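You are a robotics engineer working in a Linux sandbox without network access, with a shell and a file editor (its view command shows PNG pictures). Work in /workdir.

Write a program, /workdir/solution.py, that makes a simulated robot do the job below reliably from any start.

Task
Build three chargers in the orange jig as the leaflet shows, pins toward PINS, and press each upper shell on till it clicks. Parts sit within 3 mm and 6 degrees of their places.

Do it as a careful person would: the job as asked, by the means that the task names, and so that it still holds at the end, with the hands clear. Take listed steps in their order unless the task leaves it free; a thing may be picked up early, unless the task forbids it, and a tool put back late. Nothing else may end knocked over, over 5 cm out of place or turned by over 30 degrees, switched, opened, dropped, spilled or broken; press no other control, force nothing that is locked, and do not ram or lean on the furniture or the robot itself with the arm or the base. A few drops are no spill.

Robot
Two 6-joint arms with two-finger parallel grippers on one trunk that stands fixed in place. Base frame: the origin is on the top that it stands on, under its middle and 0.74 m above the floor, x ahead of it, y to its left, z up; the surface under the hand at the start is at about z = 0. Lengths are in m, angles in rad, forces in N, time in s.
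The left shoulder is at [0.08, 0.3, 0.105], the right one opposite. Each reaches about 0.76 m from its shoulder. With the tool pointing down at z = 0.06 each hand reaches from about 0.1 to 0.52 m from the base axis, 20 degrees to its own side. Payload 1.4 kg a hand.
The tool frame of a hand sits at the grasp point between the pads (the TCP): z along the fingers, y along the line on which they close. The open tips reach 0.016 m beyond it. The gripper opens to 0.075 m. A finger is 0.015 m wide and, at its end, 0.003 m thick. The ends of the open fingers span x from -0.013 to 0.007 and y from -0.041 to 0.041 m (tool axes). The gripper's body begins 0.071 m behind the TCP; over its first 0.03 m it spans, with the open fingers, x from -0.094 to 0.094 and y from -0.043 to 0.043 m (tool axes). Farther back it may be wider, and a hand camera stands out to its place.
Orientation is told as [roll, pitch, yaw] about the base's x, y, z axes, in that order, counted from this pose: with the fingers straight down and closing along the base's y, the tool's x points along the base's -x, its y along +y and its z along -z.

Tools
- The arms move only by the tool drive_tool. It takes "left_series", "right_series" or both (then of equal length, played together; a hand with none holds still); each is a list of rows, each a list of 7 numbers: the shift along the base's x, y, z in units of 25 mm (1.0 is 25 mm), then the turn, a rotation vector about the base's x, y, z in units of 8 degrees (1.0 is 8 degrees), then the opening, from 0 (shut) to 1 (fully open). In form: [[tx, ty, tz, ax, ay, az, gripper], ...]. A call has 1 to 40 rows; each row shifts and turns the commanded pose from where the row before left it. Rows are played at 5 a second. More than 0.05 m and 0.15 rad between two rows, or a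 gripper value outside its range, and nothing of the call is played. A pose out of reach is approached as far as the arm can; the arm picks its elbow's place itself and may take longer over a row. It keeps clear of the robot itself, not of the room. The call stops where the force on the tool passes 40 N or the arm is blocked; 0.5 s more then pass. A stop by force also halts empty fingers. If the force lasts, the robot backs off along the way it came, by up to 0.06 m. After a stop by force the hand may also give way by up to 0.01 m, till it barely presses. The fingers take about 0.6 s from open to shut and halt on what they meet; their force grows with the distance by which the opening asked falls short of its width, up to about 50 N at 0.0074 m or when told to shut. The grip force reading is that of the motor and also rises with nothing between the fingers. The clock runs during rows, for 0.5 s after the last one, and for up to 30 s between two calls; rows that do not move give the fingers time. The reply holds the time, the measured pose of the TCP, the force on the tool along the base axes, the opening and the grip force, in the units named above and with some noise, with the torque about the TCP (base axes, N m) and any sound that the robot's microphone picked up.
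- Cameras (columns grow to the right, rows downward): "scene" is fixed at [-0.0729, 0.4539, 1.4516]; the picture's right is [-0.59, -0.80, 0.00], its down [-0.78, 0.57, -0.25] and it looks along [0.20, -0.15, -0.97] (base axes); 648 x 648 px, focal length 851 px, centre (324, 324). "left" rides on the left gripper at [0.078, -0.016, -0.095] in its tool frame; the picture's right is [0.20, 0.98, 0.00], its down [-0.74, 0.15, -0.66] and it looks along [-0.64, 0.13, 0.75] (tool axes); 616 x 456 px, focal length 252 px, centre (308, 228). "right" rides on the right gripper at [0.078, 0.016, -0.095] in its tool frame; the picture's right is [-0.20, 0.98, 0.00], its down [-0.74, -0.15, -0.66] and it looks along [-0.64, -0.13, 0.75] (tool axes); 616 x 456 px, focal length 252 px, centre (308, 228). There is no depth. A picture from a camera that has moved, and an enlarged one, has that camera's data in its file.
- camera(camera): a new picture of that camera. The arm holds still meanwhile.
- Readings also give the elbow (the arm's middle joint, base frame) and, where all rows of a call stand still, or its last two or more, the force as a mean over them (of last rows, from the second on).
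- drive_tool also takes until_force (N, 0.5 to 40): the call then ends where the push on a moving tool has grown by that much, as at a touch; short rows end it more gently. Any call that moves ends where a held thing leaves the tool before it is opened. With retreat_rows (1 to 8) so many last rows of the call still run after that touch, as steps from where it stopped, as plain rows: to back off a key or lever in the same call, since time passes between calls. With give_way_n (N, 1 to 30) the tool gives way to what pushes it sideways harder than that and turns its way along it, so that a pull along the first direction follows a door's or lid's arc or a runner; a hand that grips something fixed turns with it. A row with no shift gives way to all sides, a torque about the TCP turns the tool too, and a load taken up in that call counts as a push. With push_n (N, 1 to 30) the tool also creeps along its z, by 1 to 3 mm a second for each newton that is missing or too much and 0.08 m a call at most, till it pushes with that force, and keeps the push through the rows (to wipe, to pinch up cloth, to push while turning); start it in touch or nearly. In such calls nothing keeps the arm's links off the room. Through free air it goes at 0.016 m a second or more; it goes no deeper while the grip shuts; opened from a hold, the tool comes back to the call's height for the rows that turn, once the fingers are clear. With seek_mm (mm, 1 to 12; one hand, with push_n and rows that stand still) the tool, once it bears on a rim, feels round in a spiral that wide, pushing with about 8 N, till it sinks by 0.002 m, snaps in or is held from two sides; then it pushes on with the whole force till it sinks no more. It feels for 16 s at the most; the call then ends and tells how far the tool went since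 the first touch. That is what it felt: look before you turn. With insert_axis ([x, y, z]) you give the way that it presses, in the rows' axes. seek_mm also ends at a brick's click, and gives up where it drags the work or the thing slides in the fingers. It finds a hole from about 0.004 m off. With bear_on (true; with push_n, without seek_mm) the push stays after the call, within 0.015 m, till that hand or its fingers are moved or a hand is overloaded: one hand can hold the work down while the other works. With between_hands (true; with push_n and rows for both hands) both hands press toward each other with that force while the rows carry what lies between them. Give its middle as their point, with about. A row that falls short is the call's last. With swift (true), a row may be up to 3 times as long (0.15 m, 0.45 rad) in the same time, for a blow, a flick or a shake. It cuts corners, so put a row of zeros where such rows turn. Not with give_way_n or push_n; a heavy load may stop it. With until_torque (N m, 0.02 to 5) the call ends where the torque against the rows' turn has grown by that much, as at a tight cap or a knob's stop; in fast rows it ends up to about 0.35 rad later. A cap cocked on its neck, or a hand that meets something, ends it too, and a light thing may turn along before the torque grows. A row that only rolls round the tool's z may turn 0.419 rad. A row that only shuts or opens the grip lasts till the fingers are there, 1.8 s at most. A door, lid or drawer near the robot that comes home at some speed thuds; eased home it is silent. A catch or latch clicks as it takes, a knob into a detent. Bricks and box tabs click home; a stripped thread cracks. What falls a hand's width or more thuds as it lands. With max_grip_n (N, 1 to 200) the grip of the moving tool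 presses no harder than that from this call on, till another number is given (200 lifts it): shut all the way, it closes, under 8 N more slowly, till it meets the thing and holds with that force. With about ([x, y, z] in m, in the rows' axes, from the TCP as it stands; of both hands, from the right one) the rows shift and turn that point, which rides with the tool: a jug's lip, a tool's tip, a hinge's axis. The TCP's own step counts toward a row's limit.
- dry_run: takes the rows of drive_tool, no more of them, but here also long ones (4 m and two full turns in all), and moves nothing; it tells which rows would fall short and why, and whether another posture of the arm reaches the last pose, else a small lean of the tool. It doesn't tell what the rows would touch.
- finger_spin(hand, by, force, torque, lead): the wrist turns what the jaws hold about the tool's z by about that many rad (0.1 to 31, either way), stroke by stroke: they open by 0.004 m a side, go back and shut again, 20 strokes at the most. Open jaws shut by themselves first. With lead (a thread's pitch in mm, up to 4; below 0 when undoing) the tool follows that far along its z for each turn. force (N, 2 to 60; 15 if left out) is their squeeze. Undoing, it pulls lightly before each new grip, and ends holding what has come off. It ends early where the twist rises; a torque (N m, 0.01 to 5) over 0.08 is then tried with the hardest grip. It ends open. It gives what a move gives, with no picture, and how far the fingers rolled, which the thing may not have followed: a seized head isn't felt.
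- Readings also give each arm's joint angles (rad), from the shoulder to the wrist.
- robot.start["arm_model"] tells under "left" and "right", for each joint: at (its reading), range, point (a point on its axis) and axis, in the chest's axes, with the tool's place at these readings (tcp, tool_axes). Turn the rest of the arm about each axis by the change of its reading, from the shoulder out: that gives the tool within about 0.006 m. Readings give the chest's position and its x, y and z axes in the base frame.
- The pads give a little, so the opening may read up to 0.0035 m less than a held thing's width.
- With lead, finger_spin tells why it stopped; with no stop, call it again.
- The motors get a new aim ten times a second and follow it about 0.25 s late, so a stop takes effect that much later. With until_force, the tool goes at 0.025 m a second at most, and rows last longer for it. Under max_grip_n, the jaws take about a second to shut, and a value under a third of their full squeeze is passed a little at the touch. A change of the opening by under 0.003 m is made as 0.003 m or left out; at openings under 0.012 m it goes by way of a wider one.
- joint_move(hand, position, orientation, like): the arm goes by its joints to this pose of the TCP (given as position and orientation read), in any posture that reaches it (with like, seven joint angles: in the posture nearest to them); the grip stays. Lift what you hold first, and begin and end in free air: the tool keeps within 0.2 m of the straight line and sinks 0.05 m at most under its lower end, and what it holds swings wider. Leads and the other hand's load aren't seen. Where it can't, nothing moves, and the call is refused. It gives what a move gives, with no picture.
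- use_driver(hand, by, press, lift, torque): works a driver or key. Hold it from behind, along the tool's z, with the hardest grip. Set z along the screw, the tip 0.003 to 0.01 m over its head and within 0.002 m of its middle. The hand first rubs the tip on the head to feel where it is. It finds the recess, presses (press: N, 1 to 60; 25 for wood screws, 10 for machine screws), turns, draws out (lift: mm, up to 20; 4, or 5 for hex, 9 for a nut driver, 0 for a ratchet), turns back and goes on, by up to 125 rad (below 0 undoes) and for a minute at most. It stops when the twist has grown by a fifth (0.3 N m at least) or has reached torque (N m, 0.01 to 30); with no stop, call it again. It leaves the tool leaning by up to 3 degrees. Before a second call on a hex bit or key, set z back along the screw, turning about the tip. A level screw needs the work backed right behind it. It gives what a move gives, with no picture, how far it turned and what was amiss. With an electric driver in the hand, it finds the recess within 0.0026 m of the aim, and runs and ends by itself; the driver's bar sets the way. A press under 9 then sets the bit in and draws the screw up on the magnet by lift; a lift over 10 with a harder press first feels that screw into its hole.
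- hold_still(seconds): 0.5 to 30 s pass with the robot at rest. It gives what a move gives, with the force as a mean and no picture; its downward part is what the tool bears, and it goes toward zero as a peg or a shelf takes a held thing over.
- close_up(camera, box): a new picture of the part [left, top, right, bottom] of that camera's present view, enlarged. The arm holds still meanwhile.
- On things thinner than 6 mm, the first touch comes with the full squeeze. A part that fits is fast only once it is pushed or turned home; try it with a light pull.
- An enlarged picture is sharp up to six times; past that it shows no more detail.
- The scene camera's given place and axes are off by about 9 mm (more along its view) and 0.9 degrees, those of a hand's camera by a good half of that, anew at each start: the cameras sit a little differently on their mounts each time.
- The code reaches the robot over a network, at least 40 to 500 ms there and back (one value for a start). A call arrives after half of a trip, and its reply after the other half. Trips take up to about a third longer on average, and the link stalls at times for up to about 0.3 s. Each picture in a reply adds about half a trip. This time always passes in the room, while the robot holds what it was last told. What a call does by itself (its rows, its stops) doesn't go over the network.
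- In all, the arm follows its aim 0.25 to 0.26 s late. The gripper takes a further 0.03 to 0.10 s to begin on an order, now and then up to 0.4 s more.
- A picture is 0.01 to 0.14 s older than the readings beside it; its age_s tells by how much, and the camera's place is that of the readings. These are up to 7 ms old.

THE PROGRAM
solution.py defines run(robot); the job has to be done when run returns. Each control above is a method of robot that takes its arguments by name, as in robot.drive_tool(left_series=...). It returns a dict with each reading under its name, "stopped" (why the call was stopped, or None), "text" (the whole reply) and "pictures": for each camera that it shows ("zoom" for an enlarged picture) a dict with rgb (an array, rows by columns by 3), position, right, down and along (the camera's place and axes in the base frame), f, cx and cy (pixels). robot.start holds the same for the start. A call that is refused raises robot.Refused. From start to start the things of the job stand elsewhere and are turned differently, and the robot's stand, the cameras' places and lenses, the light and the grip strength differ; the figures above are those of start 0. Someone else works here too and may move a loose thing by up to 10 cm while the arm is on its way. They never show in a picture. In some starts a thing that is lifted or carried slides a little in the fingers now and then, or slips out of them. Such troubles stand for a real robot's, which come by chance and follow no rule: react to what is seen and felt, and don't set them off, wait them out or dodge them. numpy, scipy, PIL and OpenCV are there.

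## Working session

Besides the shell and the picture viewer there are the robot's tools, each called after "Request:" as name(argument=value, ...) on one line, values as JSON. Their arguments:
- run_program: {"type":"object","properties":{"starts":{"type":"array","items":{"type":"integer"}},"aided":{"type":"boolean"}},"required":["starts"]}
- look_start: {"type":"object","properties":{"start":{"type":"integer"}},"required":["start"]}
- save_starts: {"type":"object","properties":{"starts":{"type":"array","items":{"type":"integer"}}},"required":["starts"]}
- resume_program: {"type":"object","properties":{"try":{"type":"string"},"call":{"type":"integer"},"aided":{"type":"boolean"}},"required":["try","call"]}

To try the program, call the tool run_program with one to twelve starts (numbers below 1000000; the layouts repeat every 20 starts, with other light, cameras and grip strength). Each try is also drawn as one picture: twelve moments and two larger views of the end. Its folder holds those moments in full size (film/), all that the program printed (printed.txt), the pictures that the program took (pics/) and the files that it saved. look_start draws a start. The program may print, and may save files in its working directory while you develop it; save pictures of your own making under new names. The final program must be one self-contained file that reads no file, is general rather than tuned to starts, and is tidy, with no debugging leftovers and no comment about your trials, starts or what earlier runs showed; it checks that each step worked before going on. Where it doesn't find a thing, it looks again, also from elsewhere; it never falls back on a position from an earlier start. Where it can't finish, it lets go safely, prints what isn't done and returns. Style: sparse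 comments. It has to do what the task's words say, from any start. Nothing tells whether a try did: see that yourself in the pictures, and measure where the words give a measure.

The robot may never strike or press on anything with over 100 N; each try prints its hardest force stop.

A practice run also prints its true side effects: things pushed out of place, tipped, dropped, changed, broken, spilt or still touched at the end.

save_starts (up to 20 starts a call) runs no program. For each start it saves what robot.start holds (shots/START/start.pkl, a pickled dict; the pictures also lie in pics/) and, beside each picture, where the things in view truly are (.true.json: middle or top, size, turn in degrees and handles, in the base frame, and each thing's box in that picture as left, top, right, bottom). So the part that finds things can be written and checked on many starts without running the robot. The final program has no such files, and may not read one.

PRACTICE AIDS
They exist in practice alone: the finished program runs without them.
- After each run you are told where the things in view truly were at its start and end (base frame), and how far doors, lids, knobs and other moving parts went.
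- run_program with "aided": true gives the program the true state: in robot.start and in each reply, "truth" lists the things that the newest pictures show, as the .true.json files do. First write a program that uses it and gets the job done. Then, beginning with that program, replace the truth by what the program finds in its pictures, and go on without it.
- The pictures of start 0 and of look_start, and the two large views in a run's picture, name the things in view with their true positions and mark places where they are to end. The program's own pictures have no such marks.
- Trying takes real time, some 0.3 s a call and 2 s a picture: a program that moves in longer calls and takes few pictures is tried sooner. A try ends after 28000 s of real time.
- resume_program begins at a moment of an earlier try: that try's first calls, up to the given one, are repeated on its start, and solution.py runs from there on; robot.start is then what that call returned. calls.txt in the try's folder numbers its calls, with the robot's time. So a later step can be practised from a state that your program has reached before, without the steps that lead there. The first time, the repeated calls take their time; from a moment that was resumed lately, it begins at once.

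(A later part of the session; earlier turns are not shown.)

```bash
cd /workdir && cat src/e_job.py
```

```text
# ---------------------------------------------------------------- the job

ALL_ROUND = np.arange(12) * np.pi / 6
LEANS = (0, 0.17, -0.17, 0.3, -0.3, 0.42)
TIPS = flat(0, 0, FINGERTIP)


def hold(kind, turn, lean):
    """The tool's pose in the frame of a part that it grips."""
    tips = flat(*kind.tips, turn) @ pose((0, 0, 5 * abs(np.sin(lean))), (0, -lean, 0))
    return tips @ TIPS @ FINGERS_DOWN


def squared(part):
    """A part's pose with some of its roll taken out, as the closing fingers will turn it."""
    tips = pose(part.kind.tips)
    return part.at @ tips @ pose(turn=(np.clip(-0.3 * part.at[2, 1], -0.2, 0.2), 0, 0)) @ inv(tips)


def level(T, height):
    return flat(T[0, 3], T[1, 3], height, yaw_of(T))


def jig_guesses(view):
    """Where a jig-sized patch of orange shows, likeliest first."""
    x, y = np.meshgrid(np.arange(0, 640, 4.0), np.arange(-700, 700, 4.0), indexing="ij")
    rgb, seen = view.colours(np.dstack([x, y, np.full_like(x, JIG_TOP)]))
    orange = (rgb[..., 0] > 1.4 * rgb[..., 1]) & (rgb[..., 0] > 1.6 * rgb[..., 2]) & (rgb[..., 0] > 40)
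    votes = (seen * (1.0 * orange - greenish(rgb))).astype(np.float32)
    u, v = np.meshgrid(span(144, 4), span(144, 4), indexing="ij")
    yaws = span(np.pi / 2, 0.035)
    plates = [(abs(u * np.cos(a) + v * np.sin(a)) < 76) & (abs(v * np.cos(a) - u * np.sin(a)) < 118) for a in yaws]
    sums = np.array([cv2.filter2D(votes, -1, plate.astype(np.float32)) for plate in plates])
    sums[:, (x < 150) | (x > 480)] = 0
    for _ in range(2):
        k, i, j = np.unravel_index(sums.argmax(), sums.shape)
        if sums[k, i, j] > 600:
            yield flat(x[i, j], y[i, j], JIG_TOP, yaws[k])
        sums[:, np.hypot(x - x[i, j], y - y[i, j]) < 250] = 0


class Station:
    def __init__(self, robot):
        self.robot = robot
        self.arms = [Arm(robot, "left"), Arm(robot, "right")]
        self.active = None
        self.jig = None
        self.places = []
        self.loose = []
        self.bays = [{} for _ in BAYS]
        self.hooded, self.closed = set(), set()
        self.setbacks = 0

    def parts(self):
        return self.loose + [part for bay in self.bays for part in bay.values()]

    def lacking(self, kind):
        return sum(part.kind is kind for part in self.parts()) < len(BAYS)

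    def in_bay(self, part):
        return covers(self.jig, part.at) and not part.fallen

    def seat(self, kind, bay):
        shell = self.bays[bay].get(LOWER)
        return (shell.at if shell else self.jig.at @ flat(0, BAYS[bay], 0)) @ pose(kind.seat)

    # -- looking

    def lookout(self, arm, x, y, back=60):
        """A pose from which the hand's camera overlooks a place."""
        bearing = arm.bearing(flat(x, y, 0))
        radius = np.clip(np.hypot(x - arm.base[0], y - arm.base[1]) - back, 185, 360)
        return flat(*arm.base, bearing) @ flat(radius, 0, 135) @ FINGERS_DOWN

    def nearest(self, at):
        return min(self.arms, key=lambda arm: apart(pose(arm.base), at))

    def park(self, arm):
        arm.travel(self.lookout(arm, arm.base[0] + 100, 1.4 * arm.base[1]))

    def use(self, arm):
        if self.active not in (None, arm):
            self.park(self.active)
        self.active = arm
        return arm

    def look(self, arm, focus=None):
        view = arm.picture(focus)
        view.things += [self.jig] * (self.jig is not None) + self.parts()
        self.refresh(arm, view)
        return view

    def refresh(self, arm, view):
        view.things[0].at, view.camera = arm.tool(), arm.tool() @ arm.mount
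        if arm.held:
            arm.held.at = arm.tool() @ arm.grip

    def overlook(self, x, y):
        arm = self.use(self.nearest(flat(x, y, 0)))
        arm.travel(self.lookout(arm, x, y))
        return self.look(arm)

    def calibrate(self, arm):
        for x, y in ((400, 0), (100, 0.4), (300, -0.4), (300, 0.5)):
            arm.travel(self.lookout(arm, arm.base[0] + x, (1 + y) * arm.base[1]))
            if arm.calibrate():
                return self.park(arm)
        raise Trouble("the fingers don't show against the background")

    def first_sight(self, arm, jig, turns):
        """Fits the jig from a hand whose readings are not corrected yet."""
        for back, aside in ((20, 0), (60, 40), (20, -40)):
            self.use(arm).travel(self.lookout(arm, *put(jig.at, (0, aside, 0))[:2], back))
            view = self.look(arm)
            fit, turn = max(((view.sweep(jig, turn), turn) for turn in turns), key=lambda pair: pair[0].evidence)
            if fit.share > 0.75 and fit.count >= 40:
                jig.at = jig.at @ flat(0, 0, 0, turn)
                arm.learn(jig.at, fit)
                return True
        return False

    def find_jig(self):
        views = itertools.chain([View(self.robot.camera(camera="scene")["pictures"]["scene"])],
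                                (self.overlook(300, y) for y in (150, -150, 350, -350, 0)))
        for view in views:
            for at in jig_guesses(view):
                jig, near = Thing(jig_shape(), at), self.nearest(at)
                if self.first_sight(near, jig, (0, np.pi)):
                    self.jig = jig
                    self.first_sight(self.arms[near is self.arms[0]], jig, (0,))
                    self.places = [put(jig.at, (x, y, 0))[:2] for y in (300, -300, 200, -200, 420, -420, 0)
                                   for x in (-50, 90)]
                    return
        raise Trouble("the jig wasn't found")

    def floor_under(self, view, part):
        x, y = part.shape.size[:2] / 2 + 8
        around = [(u * x, v * y, 0) for u, v, _ in box(span(1, 0.25), span(1, 0.25), [0]) if max(abs(u), abs(v)) == 1]
        rgb, seen = view.colours(put(level(part.at, 0), around))
        return 0 if (greenish(rgb) & seen).sum() > 0.6 * seen.sum() else TRAY_FLOOR

    def facing(self, view, part, fit, slack, heading):
        """Of a fit and its reverse, the one nearer to a heading, unless the other looks clearly more like the part."""
        fits = [fit, view.fit(part, fit.at @ flat(0, 0, 0, np.pi), slack)]
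        fits.sort(key=lambda f: -np.cos(yaw_of(f.at) - heading))
        return fits[int(view.unlikeness(part, fits[0].at) > 1.15 * view.unlikeness(part, fits[1].at))]

    def spot(self, view):
        """Notes the loose parts within reach that a view shows, after a closer look at each."""
        guesses = []
        for kind in filter(self.lacking, STEPS):
            for at in view.patches(kind):
                if apart(at, self.jig.at) < 560 and not any(covers(other, at) for other in self.parts() + [self.jig]):
                    part = Thing(kind.shape, at, kind)
                    fit = view.search(part, at, ASTRAY, 10, ALL_ROUND)
                    part.at = fit.at
                    if fit.share > 0.65 and view.unlikeness(part, fit.at) < 1.5 * kind.unlike:
                        guesses.append((fit.evidence, part))
        tried = []
        for _, part in sorted(guesses, key=lambda guess: -guess[0]):
            rivals = self.parts() + [other for other in tried if other.kind is part.kind]
            if self.lacking(part.kind) and not any(covers(other, part.at) for other in rivals):
                tried.append(part)
                view = self.look(self.active, corners(part, 10))
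                fit = view.search(part, part.at, ASTRAY, 8, ALL_ROUND)
                fit = self.facing(view, part, fit, ASTRAY, yaw_of(self.jig.at))
                if view.shows(part, fit) and fit.at[2, 3] < TRAY_FLOOR + 9:
                    part.at = fit.at
                    part.at = part.home = level(fit.at, self.floor_under(view, part))
                    if any(self.ways(part.kind, part.at, LEANS)):
                        self.loose.append(part)

    def hunt(self, part):
        """Looks round a lost part's last pose for it, as it may lie or lean on something, and notes it if it shows."""
        x, y = part.at[:2, 3]
        arm = self.use(self.nearest(part.at))
        arm.open(75)
        for back, aside in ((10, 0), (-10, 45), (40, -45)):
            arm.travel(self.lookout(arm, x, y + aside, back))
            view = self.look(arm, corners(Thing(part.shape, level(part.at, 10)), 70))
            if covers(self.jig, part.at):
                self.sight_jig(arm, view)
            for pixel in view.strays(part, 80):
                fit = view.leaning(part, pixel, (20, 30, 40) if covers(self.jig, pose(view.onto(pixel, 20))) else (10, 20))
                if view.shows(part, fit) and lowest(part, fit.at) > -6:
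                    part.at, part.fallen, part.lost = fit.at, True, False
                    return self.loose.append(part)

    def stock(self, kind):
        """The loose parts of a kind; looks about, first for one that was lost, while some are unknown."""
        for part in [part for part in self.loose if part.kind is kind and part.lost]:
            self.loose.remove(part)
            self.places.sort(key=lambda place: np.linalg.norm(place - part.at[:2, 3]))
            self.spot(self.overlook(*part.at[:2, 3]))
            if self.lacking(kind):
                self.hunt(part)
        for _ in self.places:
            if not self.lacking(kind):
                break
            self.places = self.places[1:] + self.places[:1]
            self.spot(self.overlook(*self.places[-1]))
        return [part for part in self.loose if part.kind is kind]

    def sight_jig(self, arm, view):
        """Corrects an arm's readings by the jig, and tells whether that showed."""
        better = lambda fit, other: other if other.share > fit.share + 0.07 and other.found > 0.8 * fit.found else fit
        fit = view.fit(self.jig, self.jig.at, (4, 4, 4, 0.015, 0.015, 0.015), (10, 5, 2))
        if fit.share < 0.7:
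            fit = better(fit, view.search(self.jig, self.jig.at, (5, 5, 5, 0.02, 0.02, 0.02), 12))
        if fit.share < 0.6:
            fit = better(fit, view.sweep(self.jig))
        if fit.share >= 0.5:
            arm.learn(self.jig.at, fit)
            self.refresh(arm, view)
        return fit.share >= 0.5

    def sight_held(self, arm, view):
        """Checks how the part sits in the fingers, and follows it if it has slid."""
        part = arm.held
        if not arm.holds():
            raise Trouble(f"the {part.kind.name} slipped out")
        fit = view.fit(part, part.at, FIRM, (4, 2))
        for spread, tilt in ((3, 0.1), (9, 0.5)):
            if fit.share < 0.72:
                other = view.slid(part, spread, tilt)
                way = np.linalg.norm(twist(inv(fit.at) @ other.at) * [1, 1, 1, 35, 35, 35])
                if other.share > fit.share + min(0.1 + 0.025 * way, 0.25) and other.found > 1.1 * fit.found:
                    fit = other
        if fit.share > 0.45 and view.gap(part, part.at, fit.at) > 0.5:
            arm.regrip(fit.at)

    def sight_bay(self, arm, bay, part):
        """Looks at a bay and at the part that the hand holds or has let go there."""
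        centre = self.jig.at @ flat(0, BAYS[bay], 0)
        view = self.look(arm, np.vstack([put(centre, box((-62, 62), (-30, 30), (0, 16))), corners(part)]))
        if not self.sight_jig(arm, view):
            raise Trouble("the jig doesn't show where it was")
        if arm.held:
            self.sight_held(arm, view)
            if np.linalg.norm(twist(arm.grip @ arm.hold)[3:]) > 0.25:
                raise Trouble(f"the {part.kind.name} has tilted in the fingers")
        shell = self.bays[bay].get(LOWER)
        if shell and part.kind is not UPPER:
            shell.at = view.fit(shell, centre, (0.3, 0.3, 0.05, 0.001, 0.001, 0.003), (3, 2)).at
        return view

    def sight_loose(self, arm, part):
        if self.in_bay(part) and self.sight_jig(arm, self.look(arm, corners(part, 50))):
            return
        for spread in (14, 32):
            view = self.look(arm, corners(part, spread))
            fit = view.search(part, part.at, FALLEN if part.fallen else RESTING, spread)
            fit = view.polish(part, fit) if part.fallen else self.facing(view, part, fit, RESTING, yaw_of(part.at))
            if fit.share >= 0.6 and view.unlikeness(part, fit.at) < 1.4 * part.kind.unlike:
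                break
        else:
            raise Trouble(f"the {part.kind.name} isn't where it was")
        if part.fallen:
            part.at = fit.at
        elif np.cos(yaw_of(fit.at) - yaw_of(part.at)) < 0:
            part.at = level(fit.at, part.at[2, 3])
            raise Replan
        else:
            arm.learn(level(fit.at, part.at[2, 3]), fit, slice(2, 3))
            part.at = level(arm.tool() @ arm.mount @ inv(view.camera) @ fit.at, part.at[2, 3])

    # -- planning

    def admits(self, arm, hand):
        """Whether an arm reaches a pose, and the gripper's body stays above the parts there."""
        body = put(hand, box((-94, 94), (-43, 43), [-71]))
        return all(p[2] > (55 if covers(self.jig, pose(p)) else 20) for p in body) and arm.reaches(hand)

    def ways(self, kind, at, leans):
        """The arms and holds with which a part at a pose can be reached, the squarest first."""
        pitch = np.arcsin(at[2, 0])
        for lean, turn in itertools.product(leans, (0, np.pi)):
            grip = hold(kind, turn, lean - np.cos(turn) * (pitch - np.clip(pitch, -0.25, 0.25)))
            for arm in sorted(self.arms, key=lambda a: apart(pose(a.base), at)):
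                if apart(pose(arm.base), at) < 540 + 250 * lean and self.admits(arm, at @ grip):
                    yield arm, grip, lean

    def direct(self, kind, at, goal):
        return next((way for way in self.ways(kind, at, LEANS[:3]) if way[0].reaches(goal @ way[1])), None)

    def next_move(self, kind, parts, bays):
        for part in parts:
            if part.fallen or self.in_bay(part):
                bay = min(bays, key=lambda k: apart(part.at, self.seat(kind, k)))
                return part, bay, None if part.fallen else self.direct(kind, part.at, self.seat(kind, bay))
        plans = [[self.direct(kind, part.at, self.seat(kind, bay)) for bay in bays] for part in parts]
        cost = np.array([[(1000 * abs(plan[2]) if plan else 2000) + (apart(part.at, self.seat(kind, bay)) / 100) ** 2
                          for plan, bay in zip(row, bays)] for row, part in zip(plans, parts)])
        i, j = min(zip(*linear_sum_assignment(cost)), key=lambda pair: cost[pair])
        return parts[i], bays[j], plans[i][j]

    def bare_spots(self, kind):
        """Places on the bare table with room for a part."""
        length, breadth = kind.shape.size[:2] / 2 + (12, 23)
        room = box(np.linspace(-length, max(length, 37), 14), np.linspace(-breadth, breadth, 9), [0])
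        for x, y in ((170, 0), (170, 130), (170, -130), (430, 0), (430, 150), (430, -150)):
            view = self.overlook(x, y)
            spots = [flat(x + u, y + v, 0, yaw) for u, v, yaw in box(span(40, 20), span(80, 20), span(1.6, 0.4))]
            for spot in sorted(spots, key=lambda s: abs(yaw_of(s)) + apart(s, flat(x, y, 0)) / 100):
                rgb, seen = view.colours(put(spot, room))
                if np.hypot(*spot[:2, 3]) > 155 and (greenish(rgb) & seen).all():
                    yield spot

    def stopover(self, part, goal):
        """An arm, a hold and a level place from which the part can then be taken to its goal."""
        ways = list(self.ways(part.kind, squared(part), LEANS))
        for spot in itertools.chain([part.home] * part.fallen, self.bare_spots(part.kind) if ways else ()):
            if self.direct(part.kind, spot, goal):
                for arm, grip, _ in ways:
                    if self.admits(arm, spot @ grip):
                        return arm, grip, spot
        raise Trouble(f"no way was found to bring the {part.kind.name} within reach")

    # -- handling

    def pick(self, arm, part, grip):
        kind = part.kind
        self.use(arm).open(kind.width + (9 if part.fallen or self.setbacks % 2 else 16))
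        hand = lambda: squared(part) @ grip
        across = hand()[:3, 1]
        rise = pose((max(kind.shape.size[2], 20) + 12 - kind.tips[2]) * unit([0, 0, 1] - across[2] * across))
        arm.travel(rise @ hand())
        for _ in range(3):
            self.sight_loose(arm, part)
            if np.abs(arm.miss(rise @ hand(), np.eye(4)) * [1, 1, 1, 50, 50, 80]).max() < 5:
                break
            if not arm.reaches(hand()):
                raise Replan
            arm.go(rise @ hand())
        arm.go(hand(), 5, free=not part.fallen)
        arm.settle(hand(), TIPS, (0.6, 0.6, 1.3, 30, 30, 35), tries=8, free=not part.fallen)
        if part.fallen:
            arm.play([arm.aim], 0, max_grip_n=arm.SQUEEZE)
        elif (np.abs(arm.miss(hand(), TIPS)[:3]) > (4, 4, 3)).any():
            raise Trouble(f"the fingers didn't get down beside the {kind.name}")
        else:
            part.home = part.home if self.in_bay(part) else part.at
            arm.open(0)
        arm.held, arm.hold = part, grip
        arm.regrip(part.at, play=(20, 0, 20, 0, 1, 0))
        if not arm.holds():
            raise Trouble(f"the fingers missed the {kind.name}")
        self.sight_held(arm, self.look(arm, corners(part, 5)))

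    def release(self, arm):
        kind, arm.held = arm.held.kind, None
        arm.open(kind.width + 7)
        arm.go(raised(arm.tool(), 24), 5, free=False)

    def set_down(self, arm, spot):
        part, hand = arm.held, spot @ arm.hold
        over = lambda height: raised(hand, height + spot[2, 3] - lowest(part, hand @ arm.grip))
        arm.travel(over(24))
        self.sight_held(arm, self.look(arm, corners(part, 5)))
        arm.go(over(-3), 3, free=False)
        part.at, part.fallen = level(arm.tool() @ arm.grip, spot[2, 3]), False
        self.release(arm)

    def hand_for(self, arm, bay, offset):
        """The tool's pose that puts the held part at an offset from its seat."""
        return self.seat(arm.held.kind, bay) @ offset @ inv(arm.grip)

    def steer(self, arm, bay, offset, free=True):
        """Brings the held part to an offset from its seat, correcting and looking in turn."""
        kind = arm.held.kind
        if abs(arm.miss(self.hand_for(arm, bay, offset), arm.grip)[2]) > 4:
            arm.go(self.hand_for(arm, bay, offset), 4, free)
        for _ in range(4):
            arm.settle(self.hand_for(arm, bay, offset), arm.grip, kind.weights, free=free)
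            if arm.miss(self.hand_for(arm, bay, offset), arm.grip)[2] < -4:
                raise Trouble(f"something is in the {kind.name}'s way")
            self.sight_bay(arm, bay, arm.held)
            if np.linalg.norm(arm.miss(self.hand_for(arm, bay, offset), arm.grip) * kind.weights) < 1.3:
                break

    def hood(self, arm, bay):
        """Gets the upper shell over the blocks: one corner goes down wide of them, is drawn in, and the rest follows."""
        side = np.sign(put(inv(self.seat(UPPER, bay)), arm.base)[1])
        tilt, wide = np.array([-0.095 * side, -0.055, 0]), (-2.2, 2.2 * side)
        weights = UPPER.weights * [1, 1, 2, 1, 2.2, 1]
        hand = lambda xy, height, share=1: self.hand_for(arm, bay, pose((*xy, height), share * tilt))
        for snug in np.array([(0.9, 1.2), (0.9, 1.2), (0.9, 0.5), (0.9, 1.8), (0.3, 0.9), (1.4, 1.5)]) * [1, -side]:
            if bay in self.hooded:
                self.peek(arm, bay, side)
            self.hooded.add(bay)
            self.steer(arm, bay, pose((*wide, 16.8), tilt))
            arm.nudge(hand(wide, 11.6), arm.grip, weights)
            arm.settle(hand(snug, 11.6), arm.grip, weights, tries=3, free=False)
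            for height, share in ((10.2, 1), (8.6, 0.9), (7.6, 0.45), (7, 0)):
                arm.nudge(hand(snug, height, share), arm.grip, weights, free=False)
            self.sight_bay(arm, bay, arm.held)
            if self.over_blocks(arm.held, bay):
                return
        raise Trouble("the upper shell won't go over the blocks")

    def over_blocks(self, upper, bay):
        return (self.offset(upper, bay) < (4, 4, 10.3)).all() and (upper.at - self.seat(UPPER, bay))[2, 3] < 9.3

    def peek(self, arm, bay, side):
        """Holds the upper shell aside to see whether its last go has dragged the heat shield."""
        over, aside = (self.hand_for(arm, bay, flat(0, y, 30)) for y in (0, 68 * side))
        arm.go(raised(arm.tool(), (over - arm.tool())[2, 3]), 4, free=False)
        arm.go(aside, 10)
        if self.shifted(self.sight_bay(arm, bay, arm.held), bay, self.bays[bay][SHIELD]):
            self.loose.append(self.bays[bay].pop(SHIELD))
            self.hooded.remove(bay)
            raise Trouble("the heat shield has shifted")
        arm.go(over, 10)
        self.sight_bay(arm, bay, arm.held)

    def shifted(self, view, bay, shield):
        """Whether the heat shield, which has no guides along the board, stands off its place; notes where it is."""
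        seat = self.seat(SHIELD, bay)
        fits = [view.on_level(shield, seat @ flat(x, 0, 0), seat[2, 3]) for x in span(6, 1.5)]
        fit = max(fits, key=lambda f: f.evidence)
        if fit.share > 0.5 and abs((inv(seat) @ fit.at)[0, 3]) > 1.8:
            shield.at = level(fit.at, seat[2, 3])
            return True
        return False

    def offset(self, part, bay):
        """How far a part's corners are from where they belong, along each axis of its seat."""
        return np.abs(put(inv(self.seat(part.kind, bay)) @ part.at - np.eye(4), part.shape.pts)).max(0)

    def seated(self, arm, view, bay):
        """Whether the held part is so far down in its seat that it may be let go."""
        part, kind = arm.held, arm.held.kind
        seat, height = self.seat(kind, bay), self.offset(part, bay)[2]
        down = height < kind.drop
        # A small part's distance shows poorly in a picture, but here it stands at its entry or in its seat.
        if kind in (PIN, PORT, SHIELD) and (-2.4 < height - kind.entry < 4.5 or down and kind is SHIELD):
            fit = view.on_level(part, part.at, seat[2, 3] + (0 if down else kind.entry - 0.2))
            if fit.share > 0.45:
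                arm.regrip(fit.at)
        x, y, _ = self.offset(part, bay)
        return down and y < 3 and x < (1.6 if kind is SHIELD else 3.5)

    def insert(self, arm, bay):
        part, kind = arm.held, arm.held.kind
        arm.clicked = False
        high = flat(0, 0, kind.entry + (21 if kind is UPPER else 14))
        for move in (arm.travel, arm.go):
            move(self.hand_for(arm, bay, high))
            self.sight_bay(arm, bay, part)
            if np.linalg.norm(arm.miss(self.hand_for(arm, bay, high), arm.grip)[:3]) < 5:
                break
        for x, y in [(-0.5, 0)] * 2 + [(-1.3, 0), (-0.5, 0), (-1.8, 0), (0.2, 0), (-0.8, 0.7), (-0.8, -0.7)]:
            if kind is UPPER and not self.over_blocks(part, bay):
                self.hood(arm, bay)
            self.steer(arm, bay, flat(x, y, kind.entry + 3), free=kind is not UPPER)
            arm.creep(self.hand_for(arm, bay, flat(x, y, -2.5)), arm.grip, kind.weights)
            if self.seated(arm, self.sight_bay(arm, bay, part), bay):
                break
        else:
            raise Trouble(f"the {kind.name} won't go into its seat")
        self.release(arm)
        self.confirm(arm, bay, part)
        self.loose.remove(part)
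        part.at, self.bays[bay][kind] = self.seat(kind, bay), part

    def confirm(self, arm, bay, part):
        """Looks whether a part that was let go in its seat has settled there."""
        view, seat = self.sight_bay(arm, bay, part), self.seat(part.kind, bay)
        if part.kind is SHIELD and self.shifted(view, bay, part):
            raise Replan
        part.at = seat
        fit = view.on_level(part, seat, seat[2, 3])
        if fit.share < 0.6:
            other = view.search(part, part.at, ASTRAY, 12)
            fit = other if other.share > 0.75 else fit
        part.at = fit.at
        off = (self.offset(part, bay) > (3, 3, part.kind.drop + 0.8)).any()
        if off and fit.share > 0.6 and view.gap(part, seat, fit.at) > 2:
            raise Trouble(f"the {part.kind.name} isn't seated")

    def close(self, arm, bay, grip):
        for x in (0, -25, 25, 0):
            over = self.seat(UPPER, bay) @ flat(x, 0, UPPER.shape.size[2] + 7 - UPPER.tips[2]) @ grip
            arm.go(raised(over, 8), 4)
            arm.open(0)
            arm.settle(over, TIPS, (0.5, 0.5, 0.3, 20, 20, 5), tries=4)
            arm.press(32)
            if arm.clicked:
                arm.open(UPPER.width)
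                self.confirm(arm, bay, self.bays[bay][UPPER])
                return self.closed.add(bay)

    def recover(self, arm):
        """Puts back a part that is still in the fingers, and tells whether that worked."""
        arm.sag = arm.sag_aloft
        for _ in range(3):
            try:
                if arm.holds():
                    self.set_down(arm, arm.held.home)
                    return True
            except Trouble as trouble:
                print(trouble)
        arm.held = None
        arm.open(min(75, max(arm.width + 8, arm.opening)))
        return False

    def bring(self, part, bay, plan):
        """Puts a part into its bay or, with no plan for that, onto a place from which there is one."""
        if plan is None:
            arm, grip, spot = self.stopover(part, self.seat(part.kind, bay))
            self.pick(arm, part, grip)
            return self.set_down(arm, spot)
        arm, grip, _ = plan
        self.pick(arm, part, grip)
        self.insert(arm, bay)
        if part.kind is UPPER:
            self.close(arm, bay, grip)

    def attempt(self, kind):
        """Tries to get one more part of a kind into the jig; tells whether there was one to try with."""
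        part = None
        try:
            parts = self.stock(kind)
            if not parts:
                return False
            part, bay, plan = self.next_move(kind, parts, [k for k, bay in enumerate(self.bays) if kind not in bay])
            self.bring(part, bay, plan)
            self.setbacks = 0
        except Replan:
            pass
        except Trouble as trouble:
            print(f"{trouble}; trying again")
            self.setbacks += 1
            if not self.recover(self.active) and part in self.loose:
                part.lost = True
        return True

    def build(self):
        for arm in self.arms:
            self.calibrate(arm)
        self.find_jig()
        tries = Counter()
        while any(len(bay) < len(STEPS) for bay in self.bays):
            kind = next(kind for kind in STEPS if any(kind not in bay for bay in self.bays))
            tries[kind] += 1
            if tries[kind] > 16 or not self.attempt(kind):
                raise Trouble(f"not every {kind.name} is in its place")

    def finish(self):
        for arm in self.arms:
            try:
                self.recover(arm)
                self.park(arm)
            except Trouble as trouble:
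                print(trouble)
        for k, bay in enumerate(self.bays):
            missing = [kind.name for kind in STEPS if kind not in bay] + ["click"] * (k not in self.closed)
            print(f"charger {k + 1}:", "not done, it lacks its " + ", ".join(missing) if missing else "done")


def run(robot):
    station = Station(robot)
    try:
        station.build()
    except Exception as trouble:
        print("giving up:", trouble)
    station.finish()
```

```bash
cd /workdir && python ov.py runs/036_start134 687 720 751 762 && grep -n -B14 -A3 "PRINT" runs/036_start135/log.txt | grep -v unlike | cut -c1-200
```

```text
222- 110    246     best #110 board 0.99/183 at [304.81 614.81   5.69] d -1.3 3.5 1.7 13 -6 6
223- 110    246     fit #110 board 0.56/174 at [304.76 614.8    5.82] d -1.4 3.5 1.8 5 16 -3135
227- 111    248    l move5 111111 at [298.7 610.8  32.5] miss -1.2 0.3 -0.9 -4 4 0 | dq [-3.  4. -2.  3. -0. -2.] sag [-2.  2. -4.  2. -1. -4.] F [1.2, -0.5, 1.5] w 33.8
228- 112    248    l move0 100011 at [296.4 611.7  32.8] miss 1.1 -0.0 -0.8 1 -2 -5 | dq [ 2.  0.  2. -5. -1. -3.] sag [-1.  2. -4.  2. -1. -5.] F [-1.5, -3.1, -1.7] w 33.8
229- 113    250    l move0 101110 at [296.6 612.2  33.1] miss 0.7 -1.1 -1.5 1 3 -4 | dq [ 4.  1.  6. -5.  3.  0.] sag [ 0.  2. -2.  1. -0. -5.] F [0.6, 0.8, 0.7] w 33.8
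230- 114    251    l move0 101100 at [298.8 611.2  32.4] miss -1.4 -0.1 -0.7 -1 3 5 | dq [-2. -1.  5. -2.  1.  3.] sag [-1.  2. -0.  0. -0. -5.] F [0.8, 1.9, 1.1] w 33.8
231- 115    252    l move0 100010 at [298.4 611.4  32. ] miss -0.8 0.4 -0.1 0 2 2 | dq [-2.  0.  0.  0.  1.  0.] sag [-1.  2. -0.  0.  0. -5.] F [1.0, 0.8, 0.0] w 33.8
232- 116    253    l move0 100000 at [296.4 612.8  32. ] miss 1.3 -0.9 -0.0 -2 -0 -3 | dq [ 3.  2. -3.  3. -1.  0.] sag [-0.  2. -0.  0.  0. -5.] F [-0.9, -1.0, -0.7] w 33.8
233- 117    254    l move0 100001 at [297.7 611.6  32.2] miss -0.1 0.2 -0.2 0 0 0 | dq [-0.  1. -0. -0.  0. -0.] sag [-0.  2. -0.  0.  0. -5.] F [1.1, 0.9, -0.5] w 33.8
234- 118    254    l move0 000001 at [297.3 612.   32.3] miss 0.4 -0.3 -0.1 1 0 4 | dq [ 1. -0.  1. -1.  1.  5.] sag [-0.  2. -0.  0.  0. -3.] F [0.6, 0.6, 1.4] w 33.8
235- 119    255    l move0 101010 at [294.5 608.6  28.5] miss 2.6 2.2 3.2 6 -11 2 | dq [ -1.  -0. -15.   3.  -4.   1.] sag [-0.  2. -5.  0. -1. -3.] F [2.3, 2.6, -0.4] w 33.8
236: 119    255 PRINT the fingers didn't get down beside the board; trying again
237- 119    255 RECOVER left
238- 120    256    l open 41.8 -> 42.0 0.1
239- 120    256 STOCK board
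--
1379- 683   1478     fit #683 jig 0.87/315 at [303.72 245.51  11.34] d -0.3 1.5 -0.7 3 -2 3
1380- 683   1478     fit #683 upper shell 0.51/152 at [304.1  309.51  48.5 ] d -0.4 0.1 -2.9 -4 7 -4
1381- 683   1478     best #683 upper shell 0.88/149 at [305.18 309.34  45.89] d 0.7 -0.1 -5.5 -2 -36 0
1382- 683   1478   bay 1 upper shell off 1.0 65.1 23.2 -4 -35 -2 grip -0.2 0.0 -5.8 -2 30 0
1383- 683   1478     fit #683 heat shield 0.42/55 at [290.46 242.99  17.04] d -6.7 -0.9 -0.1 3 1 -3
1384- 683   1478     fit #683 heat shield 0.51/54 at [293.61 243.02  17.04] d -3.5 -0.9 -0.1 3 1 3
1385- 683   1478     fit #683 heat shield 0.72/54 at [295.21 243.04  17.07] d -1.9 -0.9 -0.0 3 -1 2
1386- 683   1478     fit #683 heat shield 0.72/54 at [295.22 243.03  17.06] d -1.9 -0.9 -0.0 3 -1 2
1387- 683   1478     fit #683 heat shield 0.72/54 at [295.23 243.03  17.06] d -1.9 -0.9 -0.0 3 -1 2
1388- 683   1478     fit #683 heat shield 0.46/54 at [297.62 243.05  17.04] d 0.5 -0.9 -0.1 3 1 7
1389- 683   1478     fit #683 heat shield 0.43/53 at [297.69 243.05  17.04] d 0.6 -0.9 -0.1 3 1 7
1390- 683   1478     fit #683 heat shield 0.46/49 at [301.37 243.09  17.06] d 4.3 -0.9 -0.0 2 0 20
1391- 683   1478     fit #683 heat shield 0.46/49 at [301.39 243.09  17.06] d 4.3 -0.9 -0.0 2 0 21
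1392- 683   1478   SHIFTED True -1.9 -0.9 0.0 -0 1 2
1393: 683   1478 PRINT the heat shield has shifted; trying again
1394- 683   1478 RECOVER left
1395- 683   1478 SET_DOWN left 
1396- 684   1489    l move27 111111 at [167.1 -24.3  56.2] miss -1.4 -0.1 -1.7 1 -4 -3 | dq [ 6. -0.  7. -7.  4.  3.] sag [ -1.  -6.  15. -13.   2.  -3.] F [-0.6, 0.5, 0.7] w 45.4
--
1611- 808   1772   TEXT ['heard: snap'] None
1612- 809   1776 PRESSED True [302.64 165.55  72.02]
1613- 810   1777    l open 46.1 -> 46.4 0.1
1614- 810   1777 CONFIRM left 2 upper shell[304.52 165.5   22.71]
1615- 811   1779     fit #811 jig 0.85/261 at [304.29 243.13  12.31] d 0.3 -0.9 0.3 -0 -0 -6
1616- 811   1779   bay 2 upper shell off 0.0 0.0 0.0 0 0 0
1617- 811   1779     fit #811 upper shell 0.99/196 at [304.1  165.4   22.22] d -0.4 -0.1 -0.5 -2 4 -1
1618- 811   1779   CONFIRMED -0.4 -0.1 -0.5 -2 4 -1
1619- 811   1779 RECOVER left
1620- 812   1780    l open 54.4 -> 54.3 0.0
1621- 813   1785    l move19 111111 at [178.  439.9 134.8] miss 0.4 2.4 0.2 0 4 1 | dq [-4. 10. -9.  1.  3. -3.] sag [ -2.  -2.  13. -12.   1.  -7.] F [1.9, 1.3, -0.6] w 54.3
1622- 813   1785 RECOVER right
1623- 814   1787    r open 54.9 -> 54.9 0.1
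1624- 815   1788    r move0 111111 at [ 178.3 -442.8  133.9] miss 0.1 0.8 1.1 3 -5 -1 | dq [-1. -3. -2.  4. -5. -1.] sag [-3.  2. -6.  3. -5. -5.] F [-2.1, 2.2, -2.0] w 54.9
1625: 815   1788 PRINT charger 1: done
1626: 815   1788 PRINT charger 2: done
1627: 815   1788 PRINT charger 3: done
```

View /workdir/tmp/ov.png

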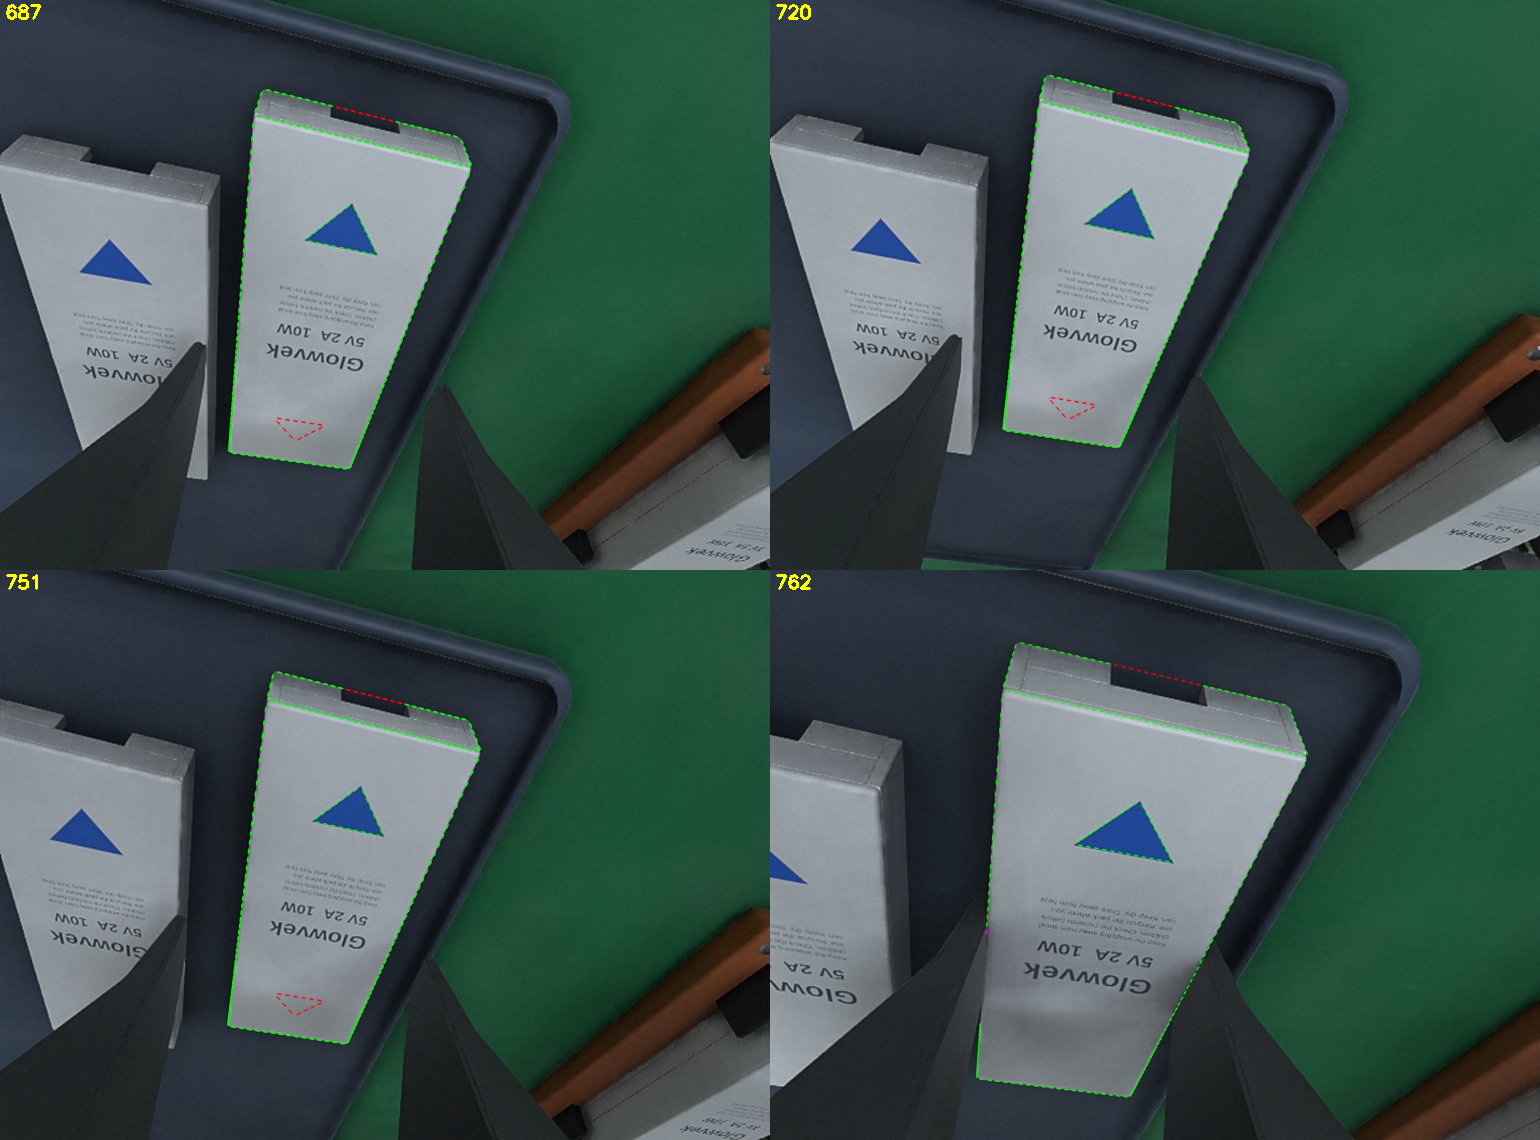

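```bash
cd /workdir && grep -n "SPOT\|PICK\|PRINT" runs/036_start134/log.txt | cut -c1-220 | tail -40; ls runs/036_start134 | head -20; sed -n 686,695p runs/036_start134/calls.txt | cut -c1-300
```

```text
266: 126    270 PICK left board[350.39 538.33   4.  ] 
337: 164    322 PICK left board[338.21 463.2    4.  ] 
378: 182    357 PICK left board[327.2  388.45   4.  ] 
549: 265    512 SPOT [('por', 396, 377, 4), ('por', 409, 451, 4), ('por', 420, 524, 4), ('upp', 265, -255, 4), ('upp', 258, -103, 4), ('upp', 261, -179, 4), ('pin', 358, -251, 4), ('pin', 354, -176, 4), ('pin', 352, -100
552: 269    517 PICK right pin block[ 358.15 -251.31    4.  ] 
571: 280    553 PICK left pin block[170.73   1.07   0.  ] 
625: 308    616 PICK right pin block[ 354.2  -175.82    4.  ] 
701: 354    680 PICK right pin block[351.75 -99.96   4.  ] 
726: 367    704 PICK left pin block[191.59   1.5    0.  ] 
777: 393    744 PICK left port block[395.57 377.13   4.  ] 
819: 412    775 PICK left port block[409.48 450.74   4.  ] 
864: 434    811 PICK left port block[420.15 524.16   4.  ] 
937: 471    864 SPOT [('upp', 265, -255, 4), ('upp', 258, -103, 4), ('upp', 261, -179, 4), ('hea', 436, -250, 4), ('hea', 430, -175, 4)]
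940: 474    870 SPOT [('upp', 265, -255, 4), ('upp', 258, -103, 4), ('upp', 261, -179, 4), ('hea', 436, -250, 4), ('hea', 430, -175, 4)]
943: 476    873 SPOT [('upp', 265, -255, 4), ('upp', 258, -103, 4), ('upp', 261, -179, 4), ('hea', 436, -250, 4), ('hea', 430, -175, 4)]
953: 480    883 SPOT [('upp', 265, -255, 4), ('upp', 258, -103, 4), ('upp', 261, -179, 4), ('hea', 436, -250, 4), ('hea', 430, -175, 4), ('hea', 432, -94, 4)]
954: 480    884 PICK right heat shield[ 435.64 -249.84    4.  ] 
1013: 507    926 PICK right heat shield[431.54 -93.87   4.  ] 
1040: 523    959 PICK left heat shield[190.61   0.79   0.  ] 
1112: 556   1048 PICK right heat shield[ 429.81 -174.94    4.  ] 
1138: 570   1092 PICK left heat shield[190.63   2.8    0.  ] 
1209: 607   1179 PICK right upper shell[ 264.55 -255.42    4.  ] 
1324: 681   1340 PICK left upper shell[ 258.03 -103.08    4.  ] 
1336: 691   1373 PRINT the left arm fell short; trying again
1348: 697   1395 SPOT [('upp', 261, -179, 4), ('upp', 261, -104, 4)]
1349: 698   1396 PICK left upper shell[ 261.05 -104.06    4.  ] 
1370: 708   1424 PRINT the left arm fell short; trying again
1383: 714   1448 SPOT [('upp', 261, -179, 4), ('upp', 260, -104, 4)]
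1384: 714   1448 PICK left upper shell[ 260.37 -104.02    4.  ] 
1403: 725   1482 PRINT the left arm fell short; trying again
1415: 731   1505 SPOT [('upp', 261, -179, 4), ('upp', 261, -104, 4)]
1416: 731   1505 PICK left upper shell[ 260.52 -104.08    4.  ] 
1425: 737   1527 PRINT the left arm fell short; trying again
1438: 744   1548 SPOT [('upp', 261, -179, 4), ('upp', 261, -102, 4)]
1439: 745   1549 PICK left upper shell[ 260.54 -101.93    4.  ] 
1557: 834   1712 PICK right upper shell[ 261.36 -179.34    4.  ] 
1584: 855   1748 PICK left upper shell[149.7  -36.96   0.  ] 
1697: 928   1900 PRINT charger 1: done
1698: 928   1900 PRINT charger 2: done
1699: 928   1900 PRINT charger 3: done
calls.txt
film
film.png
log.txt
pics
printed.txt
rec.pkl
solution.py
686 970.2 s drive_tool
687 970.3 s close_up
688 972.8 s drive_tool
689 973.8 s drive_tool
690 974.8 s drive_tool
691 975.7 s drive_tool
692 976.9 s drive_tool
693 985.5 s drive_tool
694 988.6 s drive_tool
695 993.4 s drive_tool
```

```bash
cd /workdir && grep -n -B16 -A3 "PRINT.*again" runs/036_start136/log.txt | grep -v unlike | cut -c1-200
```

```text
928- 454    950    l move0 100100 OFF -0.0 -1.3 11.0 -4 -15 -5 miss -0.7 0.6 -0.0 1 4 2 F [1.9, -0.3, 0.1]
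929- 455    952    l move0 010001 OFF -0.5 -1.7 9.6 -2 -8 -12 miss 0.0 0.8 0.5 1 -2 -1 F [-1.1, 0.0, 0.3]
930- 456    955    l move0 110101 OFF -1.2 -0.9 10.4 -4 -8 -2 miss 0.3 0.2 0.5 0 -2 2 F [1.9, -0.4, -0.2]
931- 457    956     fit #457 jig 0.90/438 at [315.98 263.78  12.5 ] d -0.0 -0.2 0.5 -2 0 -0
932- 457    956     fit #457 port block 0.77/46 at [267.91 263.55  24.6 ] d -0.6 -0.2 0.8 1 -18 1
933- 457    956     fit #457 lower shell 0.74/141 at [316.46 264.24  12.  ] d 0.1 -0.0 0.0 0 0 -1
934- 457    956   bay 1 port block off -1.4 -0.7 9.8 -3 -8 -1 grip 1.1 1.6 1.3 22 -209 13
935- 458    959    l move0 010100 OFF 0.9 -1.5 7.9 -3 -7 -3 miss -1.5 0.7 -1.1 2 8 2 F [-2.6, 0.1, 1.7]
936- 459    961    l move0 110000 OFF 1.0 -1.2 7.7 -2 -3 -2 miss -1.4 0.4 -3.8 4 17 1 F [-3.3, 0.9, 3.3]
937- 460    963    l move0 001100 OFF 1.0 -1.6 7.5 -5 -15 -3 miss -1.5 0.7 -6.9 2 11 1 F [0.3, 1.1, 8.9]
938- 461    965     fit #461 jig 0.89/426 at [315.61 263.62  11.55] d -0.4 -0.4 -0.4 -0 1 -1
939- 461    965     fit #461 port block 0.76/43 at [270.   262.73  23.06] d -1.2 -0.4 1.1 -3 -14 3
940- 461    965     fit #461 lower shell 0.80/142 at [316.37 264.17  11.98] d -0.1 -0.1 -0.0 -0 -0 0
941- 461    965   bay 1 port block off 1.4 -1.2 8.0 -4 -16 -2 grip 1.1 1.6 1.3 22 -209 13
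942- 461    965     fit #461 port block 0.74/44 at [271.14 263.38  21.78] d -0.1 0.2 -0.1 5 12 -4
943- 461    965   SEATED False 1.4 -0.9 7.8 1 -4 -5
944: 461    965 PRINT the port block won't go into its seat; trying again
945- 461    965 RECOVER left
946- 461    965 SET_DOWN left 
947- 462    975    l move29 111111 at [384.9 607.8  55.7] miss -1.3 -0.6 -2.2 -3 3 -1 | dq [-1. -1. 11. -6. -0. -2.] sag [ 0. -6.  7. -8. -0. -1.] F [-0.5, 0.0, 1.8] w 17.2
--
1239- 604   1365    r open 56 -> 56.1 0.0
1240- 605   1372    r move21 111111 at [436.7 -74.6  51.8] miss 1.6 -0.6 0.2 1 -0 -7 | dq [-4.  5. -9.  4. -1.  3.] sag [-0.  0. -4. -2. -1.  5.] F [-1.4, -0.2, -1.3] w 56.1
1241- 606   1373     best #606 heat shield 1.00/83 at [436.48 -72.19   2.85] d -1.7 3.2 -1.2 -4 -12 10
1242- 606   1373     fit #606 heat shield 1.00/83 at [436.58 -72.23   2.77] d -1.6 3.1 -1.2 23 -10 -3133
1246- 607   1376    r move6 111111 at [435.7 -72.2  28.4] miss 0.4 0.5 -0.9 -2 4 5 | dq [  1.   9. -12.   7.   0.  -4.] sag [-0.  4. -8.  1. -1.  4.] F [0.3, -0.6, 1.4] w 56.1
1247- 608   1377    r move0 100110 at [436.3 -70.5  28.4] miss -0.2 -0.9 -0.4 -5 2 0 | dq [-0.  2. -1.  3.  3. -1.] sag [-0.  4. -8.  2.  0.  4.] F [-3.8, -2.9, -1.2] w 56.1
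1248- 609   1378    r move0 101011 at [435.2 -73.3  25. ] miss 0.5 1.4 2.6 5 -5 4 | dq [ 2. -3. -6.  2. -2. -2.] sag [  0.   4. -10.   2.  -0.   3.] F [-4.4, -2.1, -1.3] w 56.1
1249- 610   1380    r move0 001111 at [438.1 -70.6  29.9] miss -2.1 -1.3 -2.4 -5 8 4 | dq [ 0.  1.  9. -0.  0. -4.] sag [ 0.  4. -7.  2. -0.  2.] F [-1.7, 0.9, -0.3] w 56.1
1250- 611   1381    r move0 001001 at [435.  -71.8  28.6] miss 0.7 -0.2 -1.0 1 -3 1 | dq [-1. -1.  5. -8.  1. -2.] sag [ 0.  4. -5.  2. -0.  1.] F [-0.7, 0.9, -0.3] w 56.1
1251- 612   1382    r move0 100111 at [435.8 -70.6  28.2] miss 0.3 -0.8 -0.2 -4 -2 3 | dq [ 0.  0.  0. -0.  4. -3.] sag [ 0.  4. -5.  2.  1.  0.] F [-3.5, -2.5, -1.3] w 56.1
1252- 613   1383    r move0 000011 at [436.7 -71.5  28.2] miss -0.5 0.1 -0.1 -2 0 0 | dq [ 2. -1.  1.  0.  2.  1.] sag [ 0.  4. -5.  2.  2.  1.] F [1.3, -0.1, 0.3] w 56.1
1253- 614   1385    r move0 101011 at [434.4 -73.   24.4] miss 1.4 1.1 3.2 3 -4 -2 | dq [  0.   1. -15.   9.  -1.   2.] sag [  1.   4. -10.   2.   2.   1.] F [2.8, 2.2, 0.2] w 56.1
1254- 615   1386    r move0 001101 at [438.4 -70.9  31. ] miss -2.3 -1.1 -3.5 -3 10 4 | dq [-0.  1. 14. -5. -2. -4.] sag [ 1.  4. -5.  0.  2.  0.] F [3.4, 2.7, 0.9] w 56.1
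1255: 615   1386 PRINT the fingers didn't get down beside the heat shield; trying again
1256- 615   1386 RECOVER right
1257- 616   1388    r open 64.1 -> 64.2 0.0
1258- 616   1388 STOCK heat shield
```

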